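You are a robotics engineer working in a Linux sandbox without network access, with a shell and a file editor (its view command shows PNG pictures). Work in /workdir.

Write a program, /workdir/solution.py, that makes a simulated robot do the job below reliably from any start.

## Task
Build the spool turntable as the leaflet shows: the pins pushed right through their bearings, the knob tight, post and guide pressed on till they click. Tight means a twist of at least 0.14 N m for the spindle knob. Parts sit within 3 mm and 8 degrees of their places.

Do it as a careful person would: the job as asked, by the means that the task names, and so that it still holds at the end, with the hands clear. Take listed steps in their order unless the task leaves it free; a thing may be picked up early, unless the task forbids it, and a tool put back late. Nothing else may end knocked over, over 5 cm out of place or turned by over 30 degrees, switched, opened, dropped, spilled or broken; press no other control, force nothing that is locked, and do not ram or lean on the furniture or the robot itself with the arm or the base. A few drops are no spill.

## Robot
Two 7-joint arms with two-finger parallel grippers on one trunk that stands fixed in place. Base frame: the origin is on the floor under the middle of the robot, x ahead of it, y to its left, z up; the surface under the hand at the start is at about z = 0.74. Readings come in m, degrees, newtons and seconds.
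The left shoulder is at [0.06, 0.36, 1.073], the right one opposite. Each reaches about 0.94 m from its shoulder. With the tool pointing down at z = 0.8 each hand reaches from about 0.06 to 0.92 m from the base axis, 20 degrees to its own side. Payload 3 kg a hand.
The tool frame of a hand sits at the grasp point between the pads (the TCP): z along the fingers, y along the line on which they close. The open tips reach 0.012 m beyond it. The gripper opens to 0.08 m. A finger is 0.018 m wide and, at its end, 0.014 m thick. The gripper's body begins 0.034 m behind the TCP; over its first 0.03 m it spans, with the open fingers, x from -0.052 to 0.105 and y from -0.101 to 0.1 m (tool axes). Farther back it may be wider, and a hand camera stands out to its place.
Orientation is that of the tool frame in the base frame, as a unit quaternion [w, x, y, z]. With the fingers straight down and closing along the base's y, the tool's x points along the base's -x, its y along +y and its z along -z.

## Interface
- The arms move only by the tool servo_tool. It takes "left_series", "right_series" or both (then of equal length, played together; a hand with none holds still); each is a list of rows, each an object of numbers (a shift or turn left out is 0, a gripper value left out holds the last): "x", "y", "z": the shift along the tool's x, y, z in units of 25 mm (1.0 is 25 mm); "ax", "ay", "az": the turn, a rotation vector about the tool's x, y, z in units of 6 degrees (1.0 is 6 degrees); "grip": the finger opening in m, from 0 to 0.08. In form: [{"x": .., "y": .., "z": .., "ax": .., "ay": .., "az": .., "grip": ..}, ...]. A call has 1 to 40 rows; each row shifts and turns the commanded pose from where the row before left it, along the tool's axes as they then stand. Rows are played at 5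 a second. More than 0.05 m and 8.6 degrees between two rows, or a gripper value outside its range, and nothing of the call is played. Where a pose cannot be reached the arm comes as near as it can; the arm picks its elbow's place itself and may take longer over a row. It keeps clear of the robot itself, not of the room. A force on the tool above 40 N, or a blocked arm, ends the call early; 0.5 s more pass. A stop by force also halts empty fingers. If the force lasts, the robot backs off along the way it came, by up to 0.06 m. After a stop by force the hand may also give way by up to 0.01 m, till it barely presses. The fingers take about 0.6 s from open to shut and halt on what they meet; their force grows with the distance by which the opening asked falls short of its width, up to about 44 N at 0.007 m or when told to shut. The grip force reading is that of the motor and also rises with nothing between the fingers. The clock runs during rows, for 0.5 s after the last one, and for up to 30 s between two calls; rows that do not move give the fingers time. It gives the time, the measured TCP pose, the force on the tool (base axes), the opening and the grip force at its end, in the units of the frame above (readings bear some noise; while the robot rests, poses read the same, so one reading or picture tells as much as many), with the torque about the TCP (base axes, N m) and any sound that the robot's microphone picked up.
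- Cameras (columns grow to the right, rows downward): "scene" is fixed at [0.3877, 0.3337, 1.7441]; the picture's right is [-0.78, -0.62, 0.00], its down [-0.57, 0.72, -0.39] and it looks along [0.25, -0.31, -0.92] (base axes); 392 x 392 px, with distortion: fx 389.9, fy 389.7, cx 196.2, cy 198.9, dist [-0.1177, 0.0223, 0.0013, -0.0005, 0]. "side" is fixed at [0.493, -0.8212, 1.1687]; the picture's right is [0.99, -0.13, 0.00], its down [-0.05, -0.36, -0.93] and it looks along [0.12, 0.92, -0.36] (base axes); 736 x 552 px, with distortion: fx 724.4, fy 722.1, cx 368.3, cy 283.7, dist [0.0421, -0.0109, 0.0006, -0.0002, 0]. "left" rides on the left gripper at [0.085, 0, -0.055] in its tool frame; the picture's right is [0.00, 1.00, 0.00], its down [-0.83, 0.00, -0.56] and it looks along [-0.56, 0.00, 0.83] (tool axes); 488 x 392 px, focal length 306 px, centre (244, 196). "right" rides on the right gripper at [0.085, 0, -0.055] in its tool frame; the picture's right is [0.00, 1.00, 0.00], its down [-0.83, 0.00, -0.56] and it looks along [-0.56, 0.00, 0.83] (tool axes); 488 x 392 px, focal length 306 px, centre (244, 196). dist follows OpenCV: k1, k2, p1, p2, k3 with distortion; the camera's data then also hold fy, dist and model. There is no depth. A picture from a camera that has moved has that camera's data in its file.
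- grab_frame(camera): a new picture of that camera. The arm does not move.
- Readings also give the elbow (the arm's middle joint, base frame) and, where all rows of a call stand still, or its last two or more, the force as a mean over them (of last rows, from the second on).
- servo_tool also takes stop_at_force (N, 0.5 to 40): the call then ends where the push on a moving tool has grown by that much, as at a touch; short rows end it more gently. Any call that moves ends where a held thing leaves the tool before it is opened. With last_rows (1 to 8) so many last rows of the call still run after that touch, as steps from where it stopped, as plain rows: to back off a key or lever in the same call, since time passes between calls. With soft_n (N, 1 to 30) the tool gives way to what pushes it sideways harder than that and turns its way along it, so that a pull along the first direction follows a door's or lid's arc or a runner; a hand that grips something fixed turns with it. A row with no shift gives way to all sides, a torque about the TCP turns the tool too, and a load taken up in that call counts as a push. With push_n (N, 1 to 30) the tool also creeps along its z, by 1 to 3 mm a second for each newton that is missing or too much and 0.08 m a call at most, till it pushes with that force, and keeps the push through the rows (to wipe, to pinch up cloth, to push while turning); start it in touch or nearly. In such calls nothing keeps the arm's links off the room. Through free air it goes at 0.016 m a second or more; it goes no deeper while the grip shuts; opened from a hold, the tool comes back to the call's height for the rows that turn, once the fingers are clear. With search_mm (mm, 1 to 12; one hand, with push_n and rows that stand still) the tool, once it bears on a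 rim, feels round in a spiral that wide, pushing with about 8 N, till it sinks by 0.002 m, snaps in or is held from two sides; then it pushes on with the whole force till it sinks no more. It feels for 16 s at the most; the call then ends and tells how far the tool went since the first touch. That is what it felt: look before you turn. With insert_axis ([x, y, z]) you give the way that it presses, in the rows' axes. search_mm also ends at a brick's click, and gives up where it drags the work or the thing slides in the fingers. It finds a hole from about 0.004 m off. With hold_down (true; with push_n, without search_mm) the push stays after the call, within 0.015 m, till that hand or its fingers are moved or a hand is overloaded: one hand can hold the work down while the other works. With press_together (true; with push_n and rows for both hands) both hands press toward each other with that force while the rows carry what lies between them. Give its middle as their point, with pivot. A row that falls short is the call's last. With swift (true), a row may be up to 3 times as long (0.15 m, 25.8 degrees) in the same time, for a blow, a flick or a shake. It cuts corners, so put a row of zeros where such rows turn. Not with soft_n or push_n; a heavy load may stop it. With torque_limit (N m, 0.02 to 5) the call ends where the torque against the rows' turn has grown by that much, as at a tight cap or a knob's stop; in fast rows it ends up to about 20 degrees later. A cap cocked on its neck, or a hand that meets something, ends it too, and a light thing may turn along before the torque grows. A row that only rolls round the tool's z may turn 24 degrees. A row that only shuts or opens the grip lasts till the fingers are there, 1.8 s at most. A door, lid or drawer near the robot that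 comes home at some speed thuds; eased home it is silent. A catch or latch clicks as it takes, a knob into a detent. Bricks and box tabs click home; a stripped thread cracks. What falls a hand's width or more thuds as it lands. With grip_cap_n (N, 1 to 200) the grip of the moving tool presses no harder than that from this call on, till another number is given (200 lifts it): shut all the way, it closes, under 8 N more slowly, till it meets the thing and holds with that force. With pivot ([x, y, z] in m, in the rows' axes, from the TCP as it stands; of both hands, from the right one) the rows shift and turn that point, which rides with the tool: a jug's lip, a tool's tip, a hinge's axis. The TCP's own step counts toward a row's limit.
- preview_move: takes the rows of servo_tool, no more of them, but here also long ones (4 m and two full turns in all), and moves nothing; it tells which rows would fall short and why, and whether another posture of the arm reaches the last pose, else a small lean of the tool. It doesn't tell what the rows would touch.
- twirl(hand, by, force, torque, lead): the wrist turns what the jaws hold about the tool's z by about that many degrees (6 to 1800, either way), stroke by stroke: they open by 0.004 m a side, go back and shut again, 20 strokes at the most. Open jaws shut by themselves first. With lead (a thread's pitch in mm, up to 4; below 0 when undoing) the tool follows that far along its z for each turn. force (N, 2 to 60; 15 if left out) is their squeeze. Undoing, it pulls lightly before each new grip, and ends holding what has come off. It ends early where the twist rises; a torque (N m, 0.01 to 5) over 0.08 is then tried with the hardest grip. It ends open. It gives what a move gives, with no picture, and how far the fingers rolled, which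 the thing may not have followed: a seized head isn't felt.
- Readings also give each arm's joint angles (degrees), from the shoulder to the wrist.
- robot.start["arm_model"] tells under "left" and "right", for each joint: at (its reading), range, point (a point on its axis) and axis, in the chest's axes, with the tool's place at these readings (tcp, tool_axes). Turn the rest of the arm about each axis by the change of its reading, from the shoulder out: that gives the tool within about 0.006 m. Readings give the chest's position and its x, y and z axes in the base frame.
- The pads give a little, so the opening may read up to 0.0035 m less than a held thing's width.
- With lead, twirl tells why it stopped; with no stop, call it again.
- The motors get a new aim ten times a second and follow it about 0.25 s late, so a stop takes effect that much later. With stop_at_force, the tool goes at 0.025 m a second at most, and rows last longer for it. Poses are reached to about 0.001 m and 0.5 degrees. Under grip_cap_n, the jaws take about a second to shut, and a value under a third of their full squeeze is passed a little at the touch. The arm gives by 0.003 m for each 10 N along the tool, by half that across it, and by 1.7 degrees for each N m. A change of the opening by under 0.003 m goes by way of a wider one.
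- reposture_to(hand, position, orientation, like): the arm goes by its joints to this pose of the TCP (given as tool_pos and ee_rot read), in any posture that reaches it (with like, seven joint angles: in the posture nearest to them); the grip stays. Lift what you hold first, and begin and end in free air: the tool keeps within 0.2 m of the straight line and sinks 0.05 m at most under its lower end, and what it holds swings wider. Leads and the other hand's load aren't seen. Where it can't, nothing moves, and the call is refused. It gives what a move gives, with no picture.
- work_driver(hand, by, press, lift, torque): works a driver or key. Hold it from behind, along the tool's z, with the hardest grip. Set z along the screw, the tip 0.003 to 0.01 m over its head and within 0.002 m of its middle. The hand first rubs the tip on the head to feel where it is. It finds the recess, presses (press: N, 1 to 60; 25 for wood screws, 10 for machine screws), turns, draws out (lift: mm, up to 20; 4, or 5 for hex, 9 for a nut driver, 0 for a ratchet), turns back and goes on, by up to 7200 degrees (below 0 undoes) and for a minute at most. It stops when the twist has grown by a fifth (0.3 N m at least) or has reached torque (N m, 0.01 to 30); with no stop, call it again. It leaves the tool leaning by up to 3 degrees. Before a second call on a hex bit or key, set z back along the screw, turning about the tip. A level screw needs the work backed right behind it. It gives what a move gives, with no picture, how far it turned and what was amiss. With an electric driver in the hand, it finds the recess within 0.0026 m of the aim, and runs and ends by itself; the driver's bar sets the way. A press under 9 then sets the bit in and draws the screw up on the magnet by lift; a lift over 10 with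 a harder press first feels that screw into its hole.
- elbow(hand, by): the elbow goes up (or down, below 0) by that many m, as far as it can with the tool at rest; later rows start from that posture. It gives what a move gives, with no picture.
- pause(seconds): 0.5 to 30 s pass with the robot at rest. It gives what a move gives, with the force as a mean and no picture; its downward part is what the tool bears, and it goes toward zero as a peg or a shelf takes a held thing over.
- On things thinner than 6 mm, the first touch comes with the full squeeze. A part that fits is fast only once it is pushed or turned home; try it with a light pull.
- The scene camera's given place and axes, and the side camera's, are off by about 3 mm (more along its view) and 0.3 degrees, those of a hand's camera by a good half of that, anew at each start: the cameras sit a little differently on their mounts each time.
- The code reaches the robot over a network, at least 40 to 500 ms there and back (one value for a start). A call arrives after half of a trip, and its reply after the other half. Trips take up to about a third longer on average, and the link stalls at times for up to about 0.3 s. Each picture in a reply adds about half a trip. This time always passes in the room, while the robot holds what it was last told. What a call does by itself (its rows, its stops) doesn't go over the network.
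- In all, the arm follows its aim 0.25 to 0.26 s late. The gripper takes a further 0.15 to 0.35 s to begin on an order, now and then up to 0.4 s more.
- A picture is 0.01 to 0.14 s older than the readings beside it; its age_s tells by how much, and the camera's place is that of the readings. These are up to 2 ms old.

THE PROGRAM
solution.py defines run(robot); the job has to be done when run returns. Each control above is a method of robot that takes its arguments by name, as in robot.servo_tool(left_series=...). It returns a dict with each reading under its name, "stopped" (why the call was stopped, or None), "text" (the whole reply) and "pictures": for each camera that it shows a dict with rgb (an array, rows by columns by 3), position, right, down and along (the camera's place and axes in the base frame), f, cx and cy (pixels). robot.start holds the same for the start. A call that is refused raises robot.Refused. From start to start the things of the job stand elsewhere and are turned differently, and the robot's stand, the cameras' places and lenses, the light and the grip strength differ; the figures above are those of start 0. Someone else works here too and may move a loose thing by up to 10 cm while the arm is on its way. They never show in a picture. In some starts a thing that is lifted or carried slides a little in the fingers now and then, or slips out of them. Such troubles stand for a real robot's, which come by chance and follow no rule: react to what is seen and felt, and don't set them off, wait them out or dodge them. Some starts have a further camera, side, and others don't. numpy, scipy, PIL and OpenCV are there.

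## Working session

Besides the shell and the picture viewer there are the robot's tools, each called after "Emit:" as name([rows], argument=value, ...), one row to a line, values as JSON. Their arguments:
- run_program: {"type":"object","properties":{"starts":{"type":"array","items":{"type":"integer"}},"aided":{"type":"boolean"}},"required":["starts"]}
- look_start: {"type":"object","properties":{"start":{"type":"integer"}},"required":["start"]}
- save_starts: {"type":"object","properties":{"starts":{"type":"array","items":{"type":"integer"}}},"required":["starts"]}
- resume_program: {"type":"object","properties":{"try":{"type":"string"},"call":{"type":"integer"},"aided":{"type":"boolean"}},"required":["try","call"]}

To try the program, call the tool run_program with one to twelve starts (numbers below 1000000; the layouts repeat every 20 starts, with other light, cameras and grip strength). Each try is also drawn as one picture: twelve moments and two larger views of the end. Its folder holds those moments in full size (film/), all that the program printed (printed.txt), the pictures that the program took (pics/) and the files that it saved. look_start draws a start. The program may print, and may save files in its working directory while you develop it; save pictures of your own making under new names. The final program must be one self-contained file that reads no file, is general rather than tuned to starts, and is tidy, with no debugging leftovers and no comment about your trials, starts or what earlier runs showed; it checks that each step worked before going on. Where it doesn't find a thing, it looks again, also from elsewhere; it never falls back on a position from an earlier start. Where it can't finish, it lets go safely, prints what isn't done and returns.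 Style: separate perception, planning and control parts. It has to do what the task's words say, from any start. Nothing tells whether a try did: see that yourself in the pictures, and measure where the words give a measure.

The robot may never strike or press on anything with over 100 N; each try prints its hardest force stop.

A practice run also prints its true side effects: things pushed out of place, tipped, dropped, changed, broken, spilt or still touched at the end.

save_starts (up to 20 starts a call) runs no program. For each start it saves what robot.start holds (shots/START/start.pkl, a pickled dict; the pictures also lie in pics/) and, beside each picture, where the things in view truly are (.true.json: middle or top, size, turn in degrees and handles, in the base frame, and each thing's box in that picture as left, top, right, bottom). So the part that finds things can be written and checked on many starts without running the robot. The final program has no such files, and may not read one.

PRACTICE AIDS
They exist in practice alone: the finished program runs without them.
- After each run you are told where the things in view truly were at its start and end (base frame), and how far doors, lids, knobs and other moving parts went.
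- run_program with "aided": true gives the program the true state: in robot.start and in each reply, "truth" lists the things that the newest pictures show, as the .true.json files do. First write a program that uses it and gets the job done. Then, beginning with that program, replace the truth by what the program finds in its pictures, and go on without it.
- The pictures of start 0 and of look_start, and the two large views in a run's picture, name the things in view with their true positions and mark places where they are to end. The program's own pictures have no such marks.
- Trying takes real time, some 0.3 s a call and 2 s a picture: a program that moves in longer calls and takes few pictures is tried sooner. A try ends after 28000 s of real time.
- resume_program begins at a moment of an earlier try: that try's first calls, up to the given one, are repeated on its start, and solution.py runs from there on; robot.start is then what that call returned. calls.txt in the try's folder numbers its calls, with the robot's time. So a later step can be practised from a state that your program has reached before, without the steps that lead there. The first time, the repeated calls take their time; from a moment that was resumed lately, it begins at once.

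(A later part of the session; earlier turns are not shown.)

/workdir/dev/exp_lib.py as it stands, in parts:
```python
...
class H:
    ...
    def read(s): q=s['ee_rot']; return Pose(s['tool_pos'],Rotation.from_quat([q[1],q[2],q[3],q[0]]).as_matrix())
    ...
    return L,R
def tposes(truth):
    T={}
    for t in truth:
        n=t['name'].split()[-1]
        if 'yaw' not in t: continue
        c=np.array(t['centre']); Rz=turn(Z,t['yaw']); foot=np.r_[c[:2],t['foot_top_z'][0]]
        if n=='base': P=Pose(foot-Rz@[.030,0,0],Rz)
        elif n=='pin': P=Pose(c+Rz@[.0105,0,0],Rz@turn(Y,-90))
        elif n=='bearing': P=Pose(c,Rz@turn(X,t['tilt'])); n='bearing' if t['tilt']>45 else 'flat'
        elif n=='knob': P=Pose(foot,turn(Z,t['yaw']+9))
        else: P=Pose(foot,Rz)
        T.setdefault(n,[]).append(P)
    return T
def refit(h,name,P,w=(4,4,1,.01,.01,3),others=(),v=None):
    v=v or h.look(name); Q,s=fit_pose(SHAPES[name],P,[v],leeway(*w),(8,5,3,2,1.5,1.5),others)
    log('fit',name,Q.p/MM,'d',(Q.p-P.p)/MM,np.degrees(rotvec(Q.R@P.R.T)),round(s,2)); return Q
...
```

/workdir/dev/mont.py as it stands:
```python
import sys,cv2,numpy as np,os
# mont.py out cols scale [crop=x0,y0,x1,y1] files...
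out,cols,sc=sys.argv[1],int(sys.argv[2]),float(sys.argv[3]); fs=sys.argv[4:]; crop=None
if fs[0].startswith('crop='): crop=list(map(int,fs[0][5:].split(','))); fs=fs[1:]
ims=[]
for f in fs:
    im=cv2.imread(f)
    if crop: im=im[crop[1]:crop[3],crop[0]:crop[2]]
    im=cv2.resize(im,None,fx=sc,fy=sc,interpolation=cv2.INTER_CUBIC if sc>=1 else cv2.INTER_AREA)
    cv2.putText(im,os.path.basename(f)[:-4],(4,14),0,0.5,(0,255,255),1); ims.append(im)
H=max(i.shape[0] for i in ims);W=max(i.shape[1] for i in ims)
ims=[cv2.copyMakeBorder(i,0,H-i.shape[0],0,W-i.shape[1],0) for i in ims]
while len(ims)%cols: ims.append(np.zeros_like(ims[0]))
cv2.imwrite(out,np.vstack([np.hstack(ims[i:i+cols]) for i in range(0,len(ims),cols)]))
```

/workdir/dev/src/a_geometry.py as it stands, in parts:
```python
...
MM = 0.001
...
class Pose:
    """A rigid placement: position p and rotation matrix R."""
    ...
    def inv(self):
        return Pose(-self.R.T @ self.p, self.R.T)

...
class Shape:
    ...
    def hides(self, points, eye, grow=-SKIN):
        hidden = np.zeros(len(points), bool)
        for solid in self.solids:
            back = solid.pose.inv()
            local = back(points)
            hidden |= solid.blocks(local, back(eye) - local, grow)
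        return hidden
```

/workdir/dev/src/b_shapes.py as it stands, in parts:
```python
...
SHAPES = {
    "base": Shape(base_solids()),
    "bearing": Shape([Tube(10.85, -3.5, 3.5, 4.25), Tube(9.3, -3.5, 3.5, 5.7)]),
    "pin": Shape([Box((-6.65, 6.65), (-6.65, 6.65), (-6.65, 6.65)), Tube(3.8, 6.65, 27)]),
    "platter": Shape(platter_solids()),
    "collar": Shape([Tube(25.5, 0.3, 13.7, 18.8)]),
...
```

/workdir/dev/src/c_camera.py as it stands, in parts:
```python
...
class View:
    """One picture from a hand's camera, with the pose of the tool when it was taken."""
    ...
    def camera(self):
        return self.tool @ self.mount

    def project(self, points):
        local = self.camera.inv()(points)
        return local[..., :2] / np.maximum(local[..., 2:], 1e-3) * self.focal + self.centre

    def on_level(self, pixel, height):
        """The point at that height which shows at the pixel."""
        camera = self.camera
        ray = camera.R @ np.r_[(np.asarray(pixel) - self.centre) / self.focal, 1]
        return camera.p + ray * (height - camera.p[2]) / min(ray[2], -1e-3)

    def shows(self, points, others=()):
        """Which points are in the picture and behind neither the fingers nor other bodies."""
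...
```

Emit:
run_program(starts=[20,21,22,24,26,27,29,30,31,33,34,36], aided=true)

```text
start 20: the program ran to its end; ended at 70 s after 55 calls; force stops 0; side effects: none; picture: runs/016_start20/film.png
truly, at the start (base frame, m): turntable base middle [0.593, 0.033, 0.772], turned 12.0 degrees; ball bearing middle [0.706, 0.4, 0.757], turned 0.0 degrees; axle pin middle [0.616, 0.4, 0.753], turned -180.0 degrees; ball bearing middle [0.706, 0.345, 0.757], turned 0.0 degrees; axle pin middle [0.616, 0.345, 0.753], turned -180.0 degrees; ball bearing middle [0.706, 0.29, 0.757], turned 0.0 degrees; axle pin middle [0.616, 0.29, 0.753], turned -180.0 degrees; spool platter middle [0.682, -0.244, 0.756], turned -79.0 degrees; ball bearing middle [0.672, 0.246, 0.749], turned 132.0 degrees; spool collar middle [0.802, -0.148, 0.747], turned 106.0 degrees; spindle knob middle [0.512, -0.15, 0.746], turned -130.0 degrees; guide post middle [0.708, 0.205, 0.777], turned -90.0 degrees; filament guide middle [0.585, 0.177, 0.762], turned -4.0 degrees; bearing tray middle [0.648, 0.3, 0.748], turned -90.0 degrees; platter tray middle [0.69, -0.289, 0.746], turned -79.0 degrees
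truly, at the end (base frame, m): turntable base middle [0.593, 0.033, 0.772], turned 12.0 degrees; ball bearing middle [0.706, 0.4, 0.757], turned 0.0 degrees; axle pin middle [0.616, 0.4, 0.753], turned -180.0 degrees; ball bearing middle [0.706, 0.345, 0.757], turned 0.0 degrees; axle pin middle [0.616, 0.345, 0.753], turned -180.0 degrees; ball bearing middle [0.706, 0.29, 0.757], turned 0.0 degrees; axle pin middle [0.616, 0.29, 0.753], turned -180.0 degrees; spool platter middle [0.682, -0.244, 0.756], turned -79.0 degrees; ball bearing middle [0.672, 0.246, 0.749], turned 132.0 degrees; spool collar middle [0.802, -0.148, 0.747], turned 106.0 degrees; spindle knob middle [0.512, -0.15, 0.746], turned -130.0 degrees; guide post middle [0.708, 0.205, 0.777], turned -90.0 degrees; filament guide middle [0.585, 0.177, 0.762], turned -4.0 degrees; printed pulley middle [0.548, -0.68, 0.753], turned -90.0 degrees; printed cube middle [0.548, -0.77, 0.757], turned -82.0 degrees; green wiping cloth middle [0.606, 0.732, 0.763], its own corners [[0.566, 0.837, 0.742], [0.571, 0.75, 0.741], [0.67, 0.653, 0.741], [0.578, 0.778, 0.764]], 18% lying open

start 21: the program ran to its end; ended at 58 s after 55 calls; force stops 0; side effects: none; picture: runs/016_start21/film.png
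truly, at the start (base frame, m): turntable base middle [0.572, -0.044, 0.772], turned -89.0 degrees; ball bearing middle [0.556, 0.35, 0.757], turned 0.0 degrees; axle pin middle [0.466, 0.35, 0.753], turned -180.0 degrees; ball bearing middle [0.556, 0.295, 0.757], turned 0.0 degrees; axle pin middle [0.466, 0.295, 0.753], turned -180.0 degrees; ball bearing middle [0.556, 0.24, 0.757], turned 0.0 degrees; axle pin middle [0.466, 0.24, 0.753], turned -180.0 degrees; spool platter middle [0.484, -0.273, 0.756], turned 170.0 degrees; ball bearing middle [0.51, 0.2, 0.749], turned -90.0 degrees; spool collar middle [0.496, -0.432, 0.753], turned 118.0 degrees; spindle knob middle [0.408, -0.399, 0.752], turned -96.0 degrees; guide post middle [0.558, 0.155, 0.777], turned -90.0 degrees; filament guide middle [0.346, 0.124, 0.756], turned -9.0 degrees; bearing tray middle [0.498, 0.25, 0.748], turned -90.0 degrees; platter tray middle [0.499, -0.326, 0.746], turned -97.0 degrees; turntable leaflet middle [0.796, -0.063, 0.873], turned -84.0 degrees
truly, at the end (base frame, m): turntable base middle [0.572, -0.044, 0.772], turned -89.0 degrees; ball bearing middle [0.556, 0.35, 0.757], turned 0.0 degrees; axle pin middle [0.466, 0.35, 0.753], turned -180.0 degrees; ball bearing middle [0.556, 0.295, 0.757], turned 0.0 degrees; axle pin middle [0.466, 0.295, 0.753], turned -180.0 degrees; ball bearing middle [0.556, 0.24, 0.757], turned 0.0 degrees; axle pin middle [0.466, 0.24, 0.753], turned -180.0 degrees; spool platter middle [0.484, -0.273, 0.756], turned 170.0 degrees; ball bearing middle [0.51, 0.2, 0.749], turned -90.0 degrees; spool collar middle [0.496, -0.432, 0.753], turned 118.0 degrees; spindle knob middle [0.408, -0.399, 0.752], turned -96.0 degrees;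 guide post middle [0.558, 0.155, 0.777], turned -90.0 degrees; filament guide middle [0.346, 0.124, 0.756], turned -9.0 degrees; platter tray middle [0.499, -0.326, 0.746], turned -97.0 degrees; green wiping cloth middle [0.456, 0.682, 0.763], its own corners [[0.416, 0.787, 0.742], [0.421, 0.7, 0.741], [0.52, 0.603, 0.741], [0.428, 0.728, 0.764]], 18% lying open; printed pulley middle [0.398, -0.73, 0.753], turned -90.0 degrees

start 22: the program ran to its end; ended at 65 s after 55 calls; force stops 0; side effects: none; picture: runs/016_start22/film.png
truly, at the start (base frame, m): turntable base middle [0.6, 0.124, 0.772], turned -92.0 degrees; ball bearing middle [0.655, 0.501, 0.757], turned -6.0 degrees; axle pin middle [0.565, 0.51, 0.753], turned 174.0 degrees; ball bearing middle [0.649, 0.446, 0.757], turned -6.0 degrees; axle pin middle [0.56, 0.456, 0.753], turned 174.0 degrees; ball bearing middle [0.644, 0.391, 0.757], turned -6.0 degrees; axle pin middle [0.554, 0.401, 0.753], turned 174.0 degrees; spool platter middle [0.618, -0.118, 0.756], turned -87.0 degrees; ball bearing middle [0.583, 0.338, 0.749], turned 84.0 degrees; spool collar middle [0.586, -0.405, 0.747], turned -50.0 degrees; spindle knob middle [0.459, -0.063, 0.746], turned -69.0 degrees; guide post middle [0.636, 0.307, 0.777], turned -96.0 degrees; filament guide middle [0.492, 0.181, 0.756], turned -132.0 degrees; bearing tray middle [0.586, 0.407, 0.748], turned -96.0 degrees; platter tray middle [0.62, -0.163, 0.746], turned -87.0 degrees
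truly, at the end (base frame, m): turntable base middle [0.6, 0.124, 0.772], turned -92.0 degrees; ball bearing middle [0.655, 0.501, 0.757], turned -6.0 degrees; axle pin middle [0.565, 0.51, 0.753], turned 174.0 degrees; ball bearing middle [0.649, 0.446, 0.757], turned -6.0 degrees; axle pin middle [0.56, 0.456, 0.753], turned 174.0 degrees; ball bearing middle [0.644, 0.391, 0.757], turned -6.0 degrees; axle pin middle [0.554, 0.401, 0.753], turned 174.0 degrees; spool platter middle [0.618, -0.118, 0.756], turned -87.0 degrees; ball bearing middle [0.583, 0.338, 0.749], turned 84.0 degrees; spool collar middle [0.586, -0.405, 0.747], turned -50.0 degrees; spindle knob middle [0.459, -0.063, 0.746], turned -69.0 degrees; guide post middle [0.636, 0.307, 0.777], turned -96.0 degrees; filament guide middle [0.492, 0.181, 0.756], turned -132.0 degrees; printed pulley middle [0.498, -0.58, 0.753], turned -90.0 degrees; printed cube middle [0.498, -0.67, 0.757], turned -82.0 degrees; cable clip packet middle [0.598, -0.575, 0.753], turned -86.0 degrees

start 24: the program ran to its end; ended at 60 s after 55 calls; force stops 0; side effects: none; picture: runs/016_start24/film.png
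truly, at the start (base frame, m): turntable base middle [0.536, 0.199, 0.772], turned -4.0 degrees; ball bearing middle [0.649, 0.555, 0.757], turned 0.0 degrees; axle pin middle [0.559, 0.554, 0.753], turned -180.0 degrees; ball bearing middle [0.649, 0.5, 0.757], turned 0.0 degrees; axle pin middle [0.559, 0.499, 0.753], turned -180.0 degrees; ball bearing middle [0.649, 0.445, 0.757], turned 0.0 degrees; axle pin middle [0.559, 0.444, 0.753], turned -180.0 degrees; spool platter middle [0.604, -0.035, 0.756], turned -103.0 degrees; ball bearing middle [0.612, 0.398, 0.749], turned -36.0 degrees; spool collar middle [0.77, -0.2, 0.747], turned 69.0 degrees; spindle knob middle [0.559, -0.198, 0.752], turned -83.0 degrees; guide post middle [0.651, 0.36, 0.777], turned -90.0 degrees; filament guide middle [0.579, 0.354, 0.762], turned 77.0 degrees; bearing tray middle [0.591, 0.454, 0.748], turned -90.0 degrees; platter tray middle [0.594, -0.079, 0.746], turned -103.0 degrees; turntable leaflet middle [0.895, 0.207, 0.873], turned -98.0 degrees
truly, at the end (base frame, m): turntable base middle [0.536, 0.199, 0.772], turned -4.0 degrees; ball bearing middle [0.649, 0.555, 0.757], turned 0.0 degrees; axle pin middle [0.559, 0.554, 0.753], turned -180.0 degrees; ball bearing middle [0.649, 0.5, 0.757], turned 0.0 degrees; axle pin middle [0.559, 0.499, 0.753], turned -180.0 degrees; ball bearing middle [0.649, 0.445, 0.757], turned 0.0 degrees; axle pin middle [0.559, 0.444, 0.753], turned -180.0 degrees; spool platter middle [0.604, -0.035, 0.756], turned -103.0 degrees; ball bearing middle [0.612, 0.398, 0.749], turned -36.0 degrees; spool collar middle [0.77, -0.2, 0.747], turned 69.0 degrees; spindle knob middle [0.559, -0.198, 0.752], turned -83.0 degrees;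 guide post middle [0.651, 0.36, 0.777], turned -90.0 degrees; filament guide middle [0.579, 0.354, 0.762], turned 77.0 degrees; printed pulley middle [0.498, -0.53, 0.753], turned -90.0 degrees; printed cube middle [0.498, -0.62, 0.757], turned -82.0 degrees; cable clip packet middle [0.598, -0.525, 0.753], turned -86.0 degrees

start 26: the program ran to its end; ended at 66 s after 55 calls; force stops 0; side effects: none; picture: runs/016_start26/film.png
truly, at the start (base frame, m): turntable base middle [0.385, -0.006, 0.772], turned 93.0 degrees; ball bearing middle [0.499, 0.405, 0.757], turned 2.0 degrees; axle pin middle [0.409, 0.402, 0.753], turned -178.0 degrees; ball bearing middle [0.501, 0.35, 0.757], turned 2.0 degrees; axle pin middle [0.411, 0.347, 0.753], turned -178.0 degrees; ball bearing middle [0.503, 0.295, 0.757], turned 2.0 degrees; axle pin middle [0.413, 0.292, 0.753], turned -178.0 degrees; spool platter middle [0.448, -0.235, 0.756], turned -90.0 degrees; ball bearing middle [0.442, 0.227, 0.749], turned -165.0 degrees; spool collar middle [0.38, -0.451, 0.747], turned 140.0 degrees; spindle knob middle [0.49, -0.362, 0.752], turned -155.0 degrees; guide post middle [0.507, 0.21, 0.777], turned -88.0 degrees; filament guide middle [0.427, 0.171, 0.762], turned 16.0 degrees; turntable leaflet middle [0.731, -0.049, 0.873], turned -83.0 degrees; platter tray middle [0.448, -0.28, 0.746], turned -90.0 degrees; bearing tray middle [0.444, 0.303, 0.748], turned -88.0 degrees
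truly, at the end (base frame, m): turntable base middle [0.385, -0.006, 0.772], turned 93.0 degrees; ball bearing middle [0.499, 0.405, 0.757], turned 2.0 degrees; axle pin middle [0.409, 0.402, 0.753], turned -178.0 degrees; ball bearing middle [0.501, 0.35, 0.757], turned 2.0 degrees; axle pin middle [0.411, 0.347, 0.753], turned -178.0 degrees; ball bearing middle [0.503, 0.295, 0.757], turned 2.0 degrees; axle pin middle [0.413, 0.292, 0.753], turned -178.0 degrees; spool platter middle [0.448, -0.235, 0.756], turned -90.0 degrees; ball bearing middle [0.442, 0.227, 0.749], turned -165.0 degrees; spool collar middle [0.38, -0.451, 0.747], turned 140.0 degrees; spindle knob middle [0.49, -0.362, 0.752], turned -155.0 degrees; guide post middle [0.507, 0.21, 0.777], turned -88.0 degrees; filament guide middle [0.427, 0.171, 0.762], turned 16.0 degrees; bearing tray middle [0.444, 0.303, 0.748], turned -88.0 degrees; printed pulley middle [0.348, -0.68, 0.753], turned -90.0 degrees; cable clip packet middle [0.448, -0.675, 0.753], turned -86.0 degrees

start 27: the program ran to its end; ended at 54 s after 55 calls; force stops 0; side effects: none; picture: runs/016_start27/film.png
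truly, at the start (base frame, m): turntable base middle [0.603, -0.025, 0.772], turned -93.0 degrees; ball bearing middle [0.607, 0.35, 0.757], turned 0.0 degrees; axle pin middle [0.517, 0.35, 0.753], turned -180.0 degrees; ball bearing middle [0.607, 0.295, 0.757], turned 0.0 degrees; axle pin middle [0.517, 0.295, 0.753], turned -180.0 degrees; ball bearing middle [0.607, 0.24, 0.757], turned 0.0 degrees; axle pin middle [0.517, 0.24, 0.753], turned -180.0 degrees; spool platter middle [0.606, -0.284, 0.756], turned -86.0 degrees; ball bearing middle [0.549, 0.188, 0.749], turned -22.0 degrees; spool collar middle [0.625, -0.435, 0.753], turned 148.0 degrees; spindle knob middle [0.4, -0.452, 0.746], turned 13.0 degrees; guide post middle [0.608, 0.155, 0.777], turned -90.0 degrees; filament guide middle [0.443, -0.04, 0.756], turned -72.0 degrees; bearing tray middle [0.548, 0.25, 0.748], turned -90.0 degrees; platter tray middle [0.609, -0.328, 0.746], turned -86.0 degrees; turntable leaflet middle [0.857, -0.142, 0.873], turned -87.0 degrees
truly, at the end (base frame, m): turntable base middle [0.603, -0.025, 0.772], turned -93.0 degrees; ball bearing middle [0.607, 0.35, 0.757], turned 0.0 degrees; axle pin middle [0.517, 0.35, 0.753], turned -180.0 degrees; ball bearing middle [0.607, 0.295, 0.757], turned 0.0 degrees; axle pin middle [0.517, 0.295, 0.753], turned -180.0 degrees; ball bearing middle [0.607, 0.24, 0.757], turned 0.0 degrees; axle pin middle [0.517, 0.24, 0.753], turned -180.0 degrees; spool platter middle [0.606, -0.284, 0.756], turned -86.0 degrees; ball bearing middle [0.549, 0.188, 0.749], turned -22.0 degrees; spool collar middle [0.625, -0.435, 0.753], turned 148.0 degrees; spindle knob middle [0.4, -0.452, 0.746], turned 13.0 degrees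; guide post middle [0.608, 0.155, 0.777], turned -90.0 degrees; filament guide middle [0.443, -0.04, 0.756], turned -72.0 degrees; green wiping cloth middle [0.506, 0.682, 0.763], its own corners [[0.467, 0.787, 0.742], [0.471, 0.699, 0.741], [0.571, 0.603, 0.741], [0.478, 0.728, 0.764]], 18% lying open; printed pulley middle [0.448, -0.73, 0.753], turned -90.0 degrees; cable clip packet middle [0.548, -0.725, 0.753], turned -86.0 degrees

start 29: the program ran to its end; ended at 62 s after 55 calls; force stops 0; side effects: none; picture: runs/016_start29/film.png
truly, at the start (base frame, m): turntable base middle [0.578, 0.06, 0.772], turned -90.0 degrees; ball bearing middle [0.615, 0.454, 0.757], turned -2.0 degrees; axle pin middle [0.525, 0.458, 0.753], turned 178.0 degrees; ball bearing middle [0.613, 0.4, 0.757], turned -2.0 degrees; axle pin middle [0.523, 0.403, 0.753], turned 178.0 degrees; ball bearing middle [0.611, 0.345, 0.757], turned -2.0 degrees; axle pin middle [0.521, 0.348, 0.753], turned 178.0 degrees; spool platter middle [0.54, -0.173, 0.756], turned -87.0 degrees; ball bearing middle [0.563, 0.306, 0.749], turned -92.0 degrees; spool collar middle [0.528, -0.312, 0.753], turned 70.0 degrees; spindle knob middle [0.498, -0.427, 0.746], turned 179.0 degrees; guide post middle [0.609, 0.26, 0.777], turned -92.0 degrees; filament guide middle [0.505, 0.195, 0.756], turned 113.0 degrees; platter tray middle [0.542, -0.218, 0.746], turned -87.0 degrees; bearing tray middle [0.553, 0.357, 0.748], turned -92.0 degrees; turntable leaflet middle [0.821, 0.165, 0.873], turned -98.0 degrees
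truly, at the end (base frame, m): turntable base middle [0.578, 0.06, 0.772], turned -90.0 degrees; ball bearing middle [0.615, 0.454, 0.757], turned -2.0 degrees; axle pin middle [0.525, 0.458, 0.753], turned 178.0 degrees; ball bearing middle [0.613, 0.4, 0.757], turned -2.0 degrees; axle pin middle [0.523, 0.403, 0.753], turned 178.0 degrees; ball bearing middle [0.611, 0.345, 0.757], turned -2.0 degrees; axle pin middle [0.521, 0.348, 0.753], turned 178.0 degrees; spool platter middle [0.54, -0.173, 0.756], turned -87.0 degrees; ball bearing middle [0.563, 0.306, 0.749], turned -92.0 degrees; spool collar middle [0.528, -0.312, 0.753], turned 70.0 degrees; spindle knob middle [0.498, -0.427, 0.746], turned 179.0 degrees; guide post middle [0.609, 0.26, 0.777], turned -92.0 degrees; filament guide middle [0.505, 0.195, 0.756], turned 113.0 degrees; printed pulley middle [0.448, -0.63, 0.753], turned -90.0 degrees; printed cube middle [0.448, -0.72, 0.757], turned -82.0 degrees; cable clip packet middle [0.548, -0.625, 0.753], turned -86.0 degrees

start 30: the program ran to its end; ended at 77 s after 55 calls; force stops 0; side effects: none; picture: runs/016_start30/film.png
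truly, at the start (base frame, m): turntable base middle [0.697, -0.007, 0.772], turned -91.0 degrees; ball bearing middle [0.699, 0.394, 0.757], turned 2.0 degrees; axle pin middle [0.609, 0.39, 0.753], turned -178.0 degrees; ball bearing middle [0.701, 0.339, 0.757], turned 2.0 degrees; axle pin middle [0.611, 0.335, 0.753], turned -178.0 degrees; ball bearing middle [0.704, 0.284, 0.757], turned 2.0 degrees; axle pin middle [0.614, 0.28, 0.753], turned -178.0 degrees; spool platter middle [0.626, -0.244, 0.756], turned -85.0 degrees; ball bearing middle [0.653, 0.223, 0.749], turned 44.0 degrees; spool collar middle [0.807, -0.368, 0.747], turned -5.0 degrees; spindle knob middle [0.52, -0.088, 0.746], turned -119.0 degrees; guide post middle [0.709, 0.199, 0.777], turned -88.0 degrees; filament guide middle [0.554, 0.035, 0.756], turned -31.0 degrees; platter tray middle [0.63, -0.289, 0.746], turned -85.0 degrees; bearing tray middle [0.645, 0.292, 0.748], turned -88.0 degrees; turntable leaflet middle [0.94, 0.001, 0.873], turned -98.0 degrees
truly, at the end (base frame, m): turntable base middle [0.697, -0.007, 0.772], turned -91.0 degrees; ball bearing middle [0.699, 0.394, 0.757], turned 2.0 degrees; axle pin middle [0.609, 0.39, 0.753], turned -178.0 degrees; ball bearing middle [0.701, 0.339, 0.757], turned 2.0 degrees; axle pin middle [0.611, 0.335, 0.753], turned -178.0 degrees; ball bearing middle [0.704, 0.284, 0.757], turned 2.0 degrees; axle pin middle [0.614, 0.28, 0.753], turned -178.0 degrees; spool platter middle [0.626, -0.244, 0.756], turned -85.0 degrees; ball bearing middle [0.653, 0.223, 0.749], turned 44.0 degrees; spool collar middle [0.807, -0.368, 0.747], turned -5.0 degrees; spindle knob middle [0.52, -0.088, 0.746], turned -119.0 degrees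; guide post middle [0.709, 0.199, 0.777], turned -88.0 degrees; filament guide middle [0.554, 0.035, 0.756], turned -31.0 degrees; printed pulley middle [0.548, -0.68, 0.753], turned -90.0 degrees; printed cube middle [0.548, -0.77, 0.757], turned -82.0 degrees; green wiping cloth middle [0.606, 0.732, 0.763], its own corners [[0.567, 0.837, 0.742], [0.571, 0.749, 0.741], [0.671, 0.653, 0.741], [0.578, 0.778, 0.764]], 18% lying open

start 31: the program ran to its end; ended at 77 s after 55 calls; force stops 0; side effects: none; picture: runs/016_start31/film.png
truly, at the start (base frame, m): turntable base middle [0.487, 0.156, 0.772], turned -139.0 degrees; ball bearing middle [0.607, 0.55, 0.757], turned 0.0 degrees; axle pin middle [0.517, 0.55, 0.753], turned -180.0 degrees; ball bearing middle [0.607, 0.495, 0.757], turned 0.0 degrees; axle pin middle [0.517, 0.495, 0.753], turned -180.0 degrees; ball bearing middle [0.607, 0.44, 0.757], turned 0.0 degrees; axle pin middle [0.517, 0.44, 0.753], turned -180.0 degrees; spool platter middle [0.548, -0.085, 0.756], turned -90.0 degrees; ball bearing middle [0.56, 0.4, 0.749], turned -90.0 degrees; spool collar middle [0.504, -0.341, 0.747], turned 71.0 degrees; spindle knob middle [0.463, -0.21, 0.752], turned 115.0 degrees; guide post middle [0.608, 0.355, 0.777], turned -90.0 degrees; filament guide middle [0.462, 0.354, 0.762], turned 134.0 degrees; platter tray middle [0.548, -0.13, 0.746], turned -90.0 degrees; bearing tray middle [0.548, 0.45, 0.748], turned -90.0 degrees; turntable leaflet middle [0.858, 0.175, 0.873], turned -109.0 degrees
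truly, at the end (base frame, m): turntable base middle [0.487, 0.156, 0.772], turned -139.0 degrees; ball bearing middle [0.607, 0.55, 0.757], turned 0.0 degrees; axle pin middle [0.517, 0.55, 0.753], turned -180.0 degrees; ball bearing middle [0.607, 0.495, 0.757], turned 0.0 degrees; axle pin middle [0.517, 0.495, 0.753], turned -180.0 degrees; ball bearing middle [0.607, 0.44, 0.757], turned 0.0 degrees; axle pin middle [0.517, 0.44, 0.753], turned -180.0 degrees; spool platter middle [0.548, -0.085, 0.756], turned -90.0 degrees; ball bearing middle [0.56, 0.4, 0.749], turned -90.0 degrees; spool collar middle [0.504, -0.341, 0.747], turned 71.0 degrees; spindle knob middle [0.463, -0.21, 0.752], turned 115.0 degrees; guide post middle [0.608, 0.355, 0.777], turned -90.0 degrees; filament guide middle [0.462, 0.354, 0.762], turned 134.0 degrees; printed pulley middle [0.448, -0.53, 0.753], turned -90.0 degrees; printed cube middle [0.448, -0.62, 0.757], turned -82.0 degrees; cable clip packet middle [0.548, -0.525, 0.753], turned -86.0 degrees

start 33: the program ran to its end; ended at 70 s after 55 calls; force stops 0; side effects: none; picture: runs/016_start33/film.png
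truly, at the start (base frame, m): turntable base middle [0.601, 0.171, 0.772], turned -161.0 degrees; ball bearing middle [0.657, 0.55, 0.757], turned 0.0 degrees; axle pin middle [0.567, 0.55, 0.753], turned -180.0 degrees; ball bearing middle [0.657, 0.495, 0.757], turned 0.0 degrees; axle pin middle [0.567, 0.495, 0.753], turned -180.0 degrees; ball bearing middle [0.657, 0.44, 0.757], turned 0.0 degrees; axle pin middle [0.567, 0.44, 0.753], turned -180.0 degrees; spool platter middle [0.63, -0.106, 0.756], turned -132.0 degrees; ball bearing middle [0.61, 0.4, 0.749], turned -90.0 degrees; spool collar middle [0.661, -0.322, 0.747], turned 81.0 degrees; spindle knob middle [0.455, -0.338, 0.746], turned -4.0 degrees; guide post middle [0.658, 0.355, 0.777], turned -90.0 degrees; filament guide middle [0.435, 0.263, 0.756], turned 1.0 degrees; platter tray middle [0.626, -0.115, 0.746], turned -82.0 degrees; bearing tray middle [0.598, 0.45, 0.748], turned -90.0 degrees
truly, at the end (base frame, m): turntable base middle [0.601, 0.171, 0.772], turned -161.0 degrees; ball bearing middle [0.657, 0.55, 0.757], turned 0.0 degrees; axle pin middle [0.567, 0.55, 0.753], turned -180.0 degrees; ball bearing middle [0.657, 0.495, 0.757], turned 0.0 degrees; axle pin middle [0.567, 0.495, 0.753], turned -180.0 degrees; ball bearing middle [0.657, 0.44, 0.757], turned 0.0 degrees; axle pin middle [0.567, 0.44, 0.753], turned -180.0 degrees; spool platter middle [0.63, -0.106, 0.756], turned -132.0 degrees; ball bearing middle [0.61, 0.4, 0.749], turned -90.0 degrees; spool collar middle [0.661, -0.322, 0.747], turned 81.0 degrees; spindle knob middle [0.455, -0.338, 0.746], turned -4.0 degrees; guide post middle [0.658, 0.355, 0.777], turned -90.0 degrees; filament guide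 middle [0.435, 0.263, 0.756], turned 1.0 degrees; printed pulley middle [0.498, -0.53, 0.753], turned -90.0 degrees; printed cube middle [0.498, -0.62, 0.757], turned -82.0 degrees; cable clip packet middle [0.598, -0.525, 0.753], turned -86.0 degrees

start 34: the program ran to its end; ended at 52 s after 55 calls; force stops 0; side effects: none; picture: runs/016_start34/film.png
truly, at the start (base frame, m): turntable base middle [0.624, 0.047, 0.772], turned 180.0 degrees; ball bearing middle [0.59, 0.395, 0.757], turned -5.0 degrees; axle pin middle [0.5, 0.403, 0.753], turned 175.0 degrees; ball bearing middle [0.585, 0.34, 0.757], turned -5.0 degrees; axle pin middle [0.495, 0.348, 0.753], turned 175.0 degrees; ball bearing middle [0.58, 0.285, 0.757], turned -5.0 degrees; axle pin middle [0.49, 0.293, 0.753], turned 175.0 degrees; spool platter middle [0.526, -0.196, 0.756], turned -179.0 degrees; ball bearing middle [0.53, 0.25, 0.749], turned -95.0 degrees; spool collar middle [0.589, -0.365, 0.753], turned -91.0 degrees; spindle knob middle [0.619, -0.47, 0.746], turned -124.0 degrees; guide post middle [0.574, 0.201, 0.777], turned -95.0 degrees; filament guide middle [0.472, 0.172, 0.762], turned 83.0 degrees; bearing tray middle [0.523, 0.3, 0.748], turned -95.0 degrees; platter tray middle [0.538, -0.25, 0.746], turned -103.0 degrees
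truly, at the end (base frame, m): turntable base middle [0.624, 0.047, 0.772], turned 180.0 degrees; ball bearing middle [0.59, 0.395, 0.757], turned -5.0 degrees; axle pin middle [0.5, 0.403, 0.753], turned 175.0 degrees; ball bearing middle [0.585, 0.34, 0.757], turned -5.0 degrees; axle pin middle [0.495, 0.348, 0.753], turned 175.0 degrees; ball bearing middle [0.58, 0.285, 0.757], turned -5.0 degrees; axle pin middle [0.49, 0.293, 0.753], turned 175.0 degrees; spool platter middle [0.526, -0.196, 0.756], turned -179.0 degrees; ball bearing middle [0.53, 0.25, 0.749], turned -95.0 degrees; spool collar middle [0.589, -0.365, 0.753], turned -91.0 degrees; spindle knob middle [0.619, -0.47, 0.746], turned -124.0 degrees; guide post middle [0.574, 0.201, 0.777], turned -95.0 degrees; filament guide middle [0.472, 0.172, 0.762], turned 83.0 degrees; printed pulley middle [0.448, -0.68, 0.753], turned -90.0 degrees; green wiping cloth middle [0.506, 0.732, 0.763], its own corners [[0.466, 0.837, 0.742], [0.471, 0.75, 0.741], [0.57, 0.653, 0.741], [0.478, 0.778, 0.764]], 18% lying open; printed cube middle [0.448, -0.77, 0.757], turned -82.0 degrees

start 36: the program ran to its end; ended at 57 s after 55 calls; force stops 0; side effects: none; picture: runs/016_start36/film.png
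truly, at the start (base frame, m): turntable base middle [0.531, 0.009, 0.772], turned 83.0 degrees; ball bearing middle [0.656, 0.4, 0.757], turned 0.0 degrees; axle pin middle [0.566, 0.4, 0.753], turned -180.0 degrees; ball bearing middle [0.656, 0.345, 0.757], turned 0.0 degrees; axle pin middle [0.566, 0.345, 0.753], turned -180.0 degrees; ball bearing middle [0.656, 0.29, 0.757], turned 0.0 degrees; axle pin middle [0.566, 0.29, 0.753], turned -180.0 degrees; spool platter middle [0.618, -0.231, 0.756], turned -18.0 degrees; ball bearing middle [0.61, 0.25, 0.749], turned -90.0 degrees; spool collar middle [0.449, -0.221, 0.747], turned -30.0 degrees; spindle knob middle [0.486, -0.474, 0.746], turned -21.0 degrees; guide post middle [0.658, 0.205, 0.777], turned -90.0 degrees; filament guide middle [0.538, 0.233, 0.762], turned -166.0 degrees; bearing tray middle [0.598, 0.3, 0.748], turned -90.0 degrees; platter tray middle [0.598, -0.28, 0.746], turned -90.0 degrees
truly, at the end (base frame, m): turntable base middle [0.531, 0.009, 0.772], turned 83.0 degrees; ball bearing middle [0.656, 0.4, 0.757], turned 0.0 degrees; axle pin middle [0.566, 0.4, 0.753], turned -180.0 degrees; ball bearing middle [0.656, 0.345, 0.757], turned 0.0 degrees; axle pin middle [0.566, 0.345, 0.753], turned -180.0 degrees; ball bearing middle [0.656, 0.29, 0.757], turned 0.0 degrees; axle pin middle [0.566, 0.29, 0.753], turned -180.0 degrees; spool platter middle [0.618, -0.231, 0.756], turned -18.0 degrees; ball bearing middle [0.61, 0.25, 0.749], turned -90.0 degrees; spool collar middle [0.449, -0.221, 0.747], turned -30.0 degrees; spindle knob middle [0.486, -0.474, 0.746], turned -21.0 degrees; guide post middle [0.658, 0.205, 0.777], turned -90.0 degrees; filament guide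 middle [0.538, 0.233, 0.762], turned -166.0 degrees; printed pulley middle [0.498, -0.68, 0.753], turned -90.0 degrees; printed cube middle [0.498, -0.77, 0.757], turned -82.0 degrees; green wiping cloth middle [0.556, 0.732, 0.763], its own corners [[0.516, 0.837, 0.742], [0.521, 0.75, 0.741], [0.62, 0.653, 0.741], [0.528, 0.778, 0.764]], 18% lying open
```

```bash
cd /workdir; grep -h ">>" runs/016_*/log.txt | cut -c1-200 | head -5; grep -c ">>" runs/016_*/log.txt | tr '\n' ' ' | sed 's/runs.016_//g; s/.log.txt//g'; python3 dev/mont.py v/a.png 3 0.85 runs/016_start21/*_{sl0,sl2,sr0}.png runs/016_start30/*_{sl0,sl2,sr0}.png runs/016_start24/*_{c_bearing,c_guide,c_knob}.png
```

```text
   >> ['right hand out of reach, approached as far as the arm can: row 6 (row 6: joint 5, 6 at its end (1 is at the shoulder); short by 0.037 m and 1.0 degrees)']
   >> ['left hand out of reach, approached as far as the arm can: row 8 (row 8: joint 2, 4 at its end (1 is at the shoulder); short by 0.02 m and 0.0 degrees)']
start20:0 start21:1 start22:0 start24:0 start26:1 start27:0 start29:0 start30:0 start31:0 start33:0 start34:0 start36:0 
```

View /workdir/v/a.png

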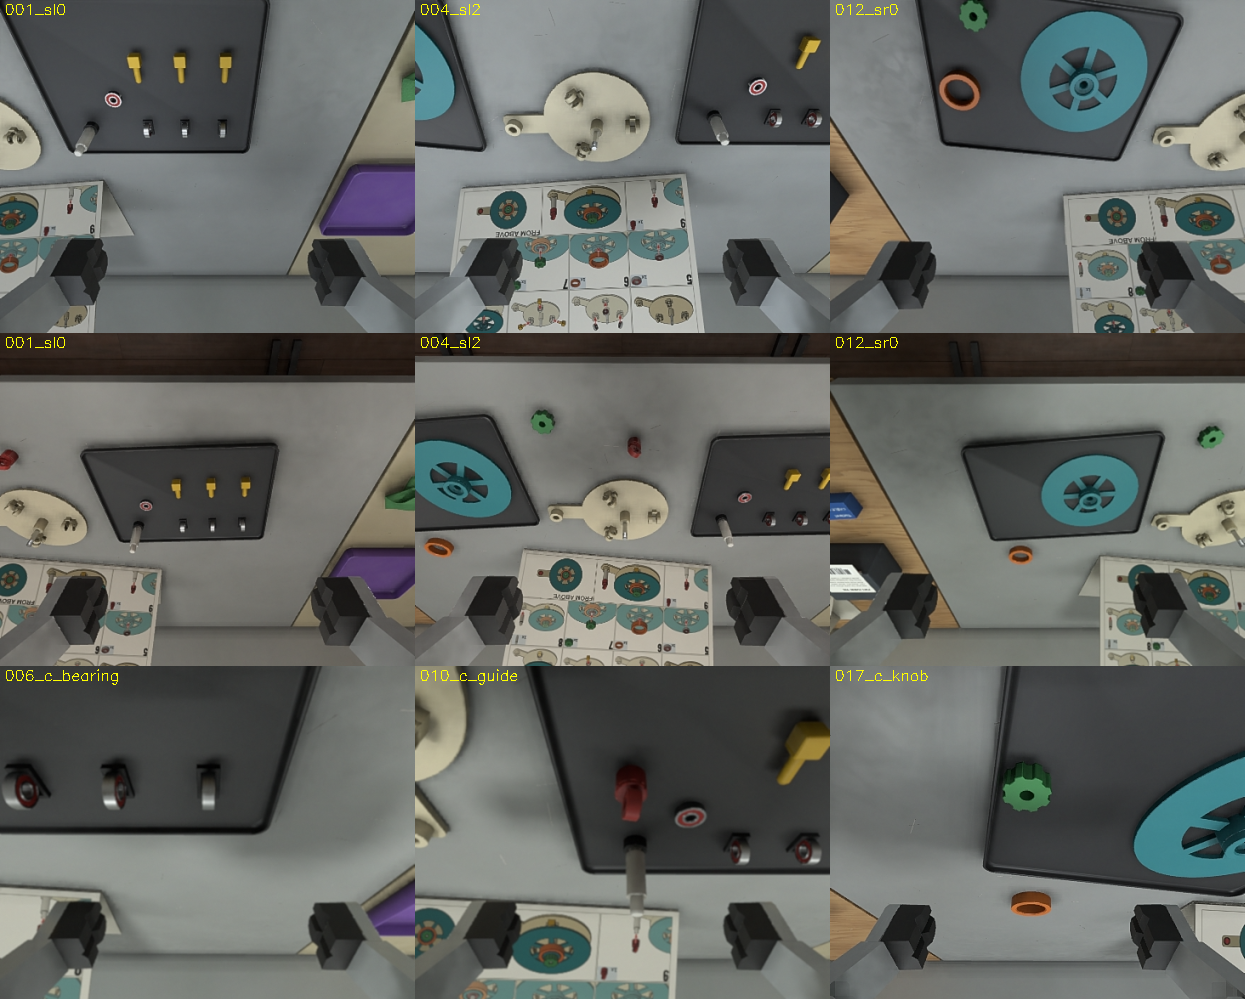

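```bash
cd /workdir; cat > dev/off.py <<'E'
import glob,os,pickle,time
for _f in sorted(glob.glob('/workdir/dev/src/*.py')): exec(compile(open(_f).read(),_f,'exec'))
_s=open('/workdir/dev/exp_lib.py').read(); exec(_s[_s.index('def tposes'):_s.index('def refit')])
np.set_printoptions(suppress=True,linewidth=200,precision=2)
def load(f):
    p,mp,mR,w,tr=pickle.load(open(f,'rb')); return p,Pose(mp,mR),w,tr
E
cat > dev/t_col.py <<'E'
exec(open('/workdir/dev/off.py').read())
from collections import defaultdict
S=defaultdict(list)
for d in sorted(glob.glob('runs/016_*')):
    for f in sorted(glob.glob(d+'/*.pkl')):
        p,m,w,tr=load(f); v=View(p,m,w)
        if f.endswith(('sl0.pkl','sr0.pkl')):
            px=v.smooth.reshape(-1,3); l=px.mean(1); ok=(l>70)&(np.ptp(px,axis=1)<0.25*l); g=np.median(px[ok]/l[ok,None],0); print(d[-2:],g,np.median(l[ok]).round(),end=' | '); continue
        hsv=cv2.cvtColor((v.smooth/g).astype(np.float32),cv2.COLOR_RGB2HSV)
        for k,Ps in tposes(tr).items():
            sh=SHAPES.get('bearing' if k=='flat' else k)
            if sh is None: continue
            for P in Ps:
                if not v.shows(P(sh.points)).all(): continue
                q=v.project(P(sh.points)); lo,hi=q.min(0),q.max(0); uv=np.random.rand(300,2)*(hi-lo)+lo
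                far=np.array([v.on_level(u,0.73) for u in uv]); hit=sh.hides(P.inv()(far),P.inv()(v.camera.p),-1*MM); u=uv[hit].round().astype(int)
                S[k].append(hsv[u[:,1],u[:,0]])
        if f.endswith('sl2.pkl'):
            ok=(hsv[...,2]>80)&(hsv[...,1]<0.15); S['table'].append(hsv[ok][::100])
print()
for k,a in S.items():
    m=np.array([np.median((x+[60,0,0])%[360,9,999],0)-[60,0,0] for x in a if len(x)]); a=np.vstack(a); a[:,0]=(a[:,0]+60)%360-60
    print(k,len(m),'px 5/50/95',np.percentile(a,[5,50,95],axis=0).T.ravel(),'median range',np.c_[m.min(0),m.max(0)].ravel())
E
OMP_NUM_THREADS=1 python3 dev/t_col.py
```

```text
20 [1.02 1.   0.98] 138.0 | 20 [1.02 1.   0.98] 133.0 | 21 [0.97 1.01 1.02] 115.0 | 21 [0.98 1.01 1.01] 130.0 | 22 [1.03 1.   0.97] 150.0 | 22 [1.02 0.99 0.99] 140.0 | 24 [0.99 1.02 0.98] 141.0 | 24 [0.98 1.02 1.  ] 136.0 | 26 [1.06 1.01 0.93] 143.0 | 26 [1.07 1.02 0.91] 108.0 | 27 [1.   1.   1.01] 146.0 | 27 [1.02 1.   0.98] 134.0 | 29 [0.97 1.   1.03] 150.0 | 29 [0.96 1.   1.04] 150.0 | 30 [1.02 1.01 0.96] 120.0 | 30 [0.99 1.03 0.98] 123.0 | 31 [1.   1.02 0.98] 128.0 | 31 [0.96 1.02 1.02] 122.0 | 33 [1.05 1.02 0.92] 123.0 | 33 [1.07 1.   0.93] 125.0 | 34 [1.09 1.01 0.9 ] 126.0 | 34 [1.05 1.01 0.94] 127.0 | 36 [1.01 1.01 0.98] 124.0 | 36 [0.99 1.01 1.  ] 133.0 | 
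bearing 229 px 5/50/95 [-38.44   9.39 277.76   0.01   0.05   0.51  27.43  78.33 214.96] median range [-16.5  261.31   0.01   0.26  43.69 183.78]
pin 120 px 5/50/95 [ 41.6   43.75  45.19   0.55   0.68   0.9   49.43 157.1  228.65] median range [ 42.19  46.61   0.6    0.85  65.55 238.12]
flat 85 px 5/50/95 [-34.58  -0.79 267.29   0.02   0.15   0.64  19.54 126.11 202.22] median range [-13.67 209.53   0.06   0.33  46.58 201.36]
post 90 px 5/50/95 [ 12.93  30.9   51.18   0.02   0.06   0.12  41.09 106.61 170.08] median range [ 21.91 227.87   0.02   0.11  74.03 164.55]
guide 50 px 5/50/95 [ -0.94   1.28   3.29   0.4    0.62   0.78  41.3   84.89 165.8 ] median range [ -0.12   2.52   0.5    0.71  45.24 148.6 ]
base 40 px 5/50/95 [ 38.52  41.16  44.93   0.14   0.17   0.25  83.44 171.63 225.18] median range [ 39.02  45.42   0.13   0.19 130.9  230.17]
collar 54 px 5/50/95 [ 17.65  21.85  24.04   0.43   0.7    0.9   40.87 107.43 201.9 ] median range [ 19.44  23.1    0.57   0.87  45.12 224.62]
platter 40 px 5/50/95 [187.23 188.58 189.99   0.4    0.48   0.58  66.95 129.14 163.4 ] median range [187.57 189.68   0.41   0.56  97.3  166.62]
knob 38 px 5/50/95 [124.73 131.39 133.9    0.32   0.4    0.68  24.55 101.13 148.84] median range [129.06 133.15   0.32   0.55  39.92 152.41]
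table 12 px 5/50/95 [  3.97 112.81 256.36   0.     0.02   0.08  93.33 134.65 188.92] median range [ 34.14 208.43   0.01   0.03 120.46 164.51]
```

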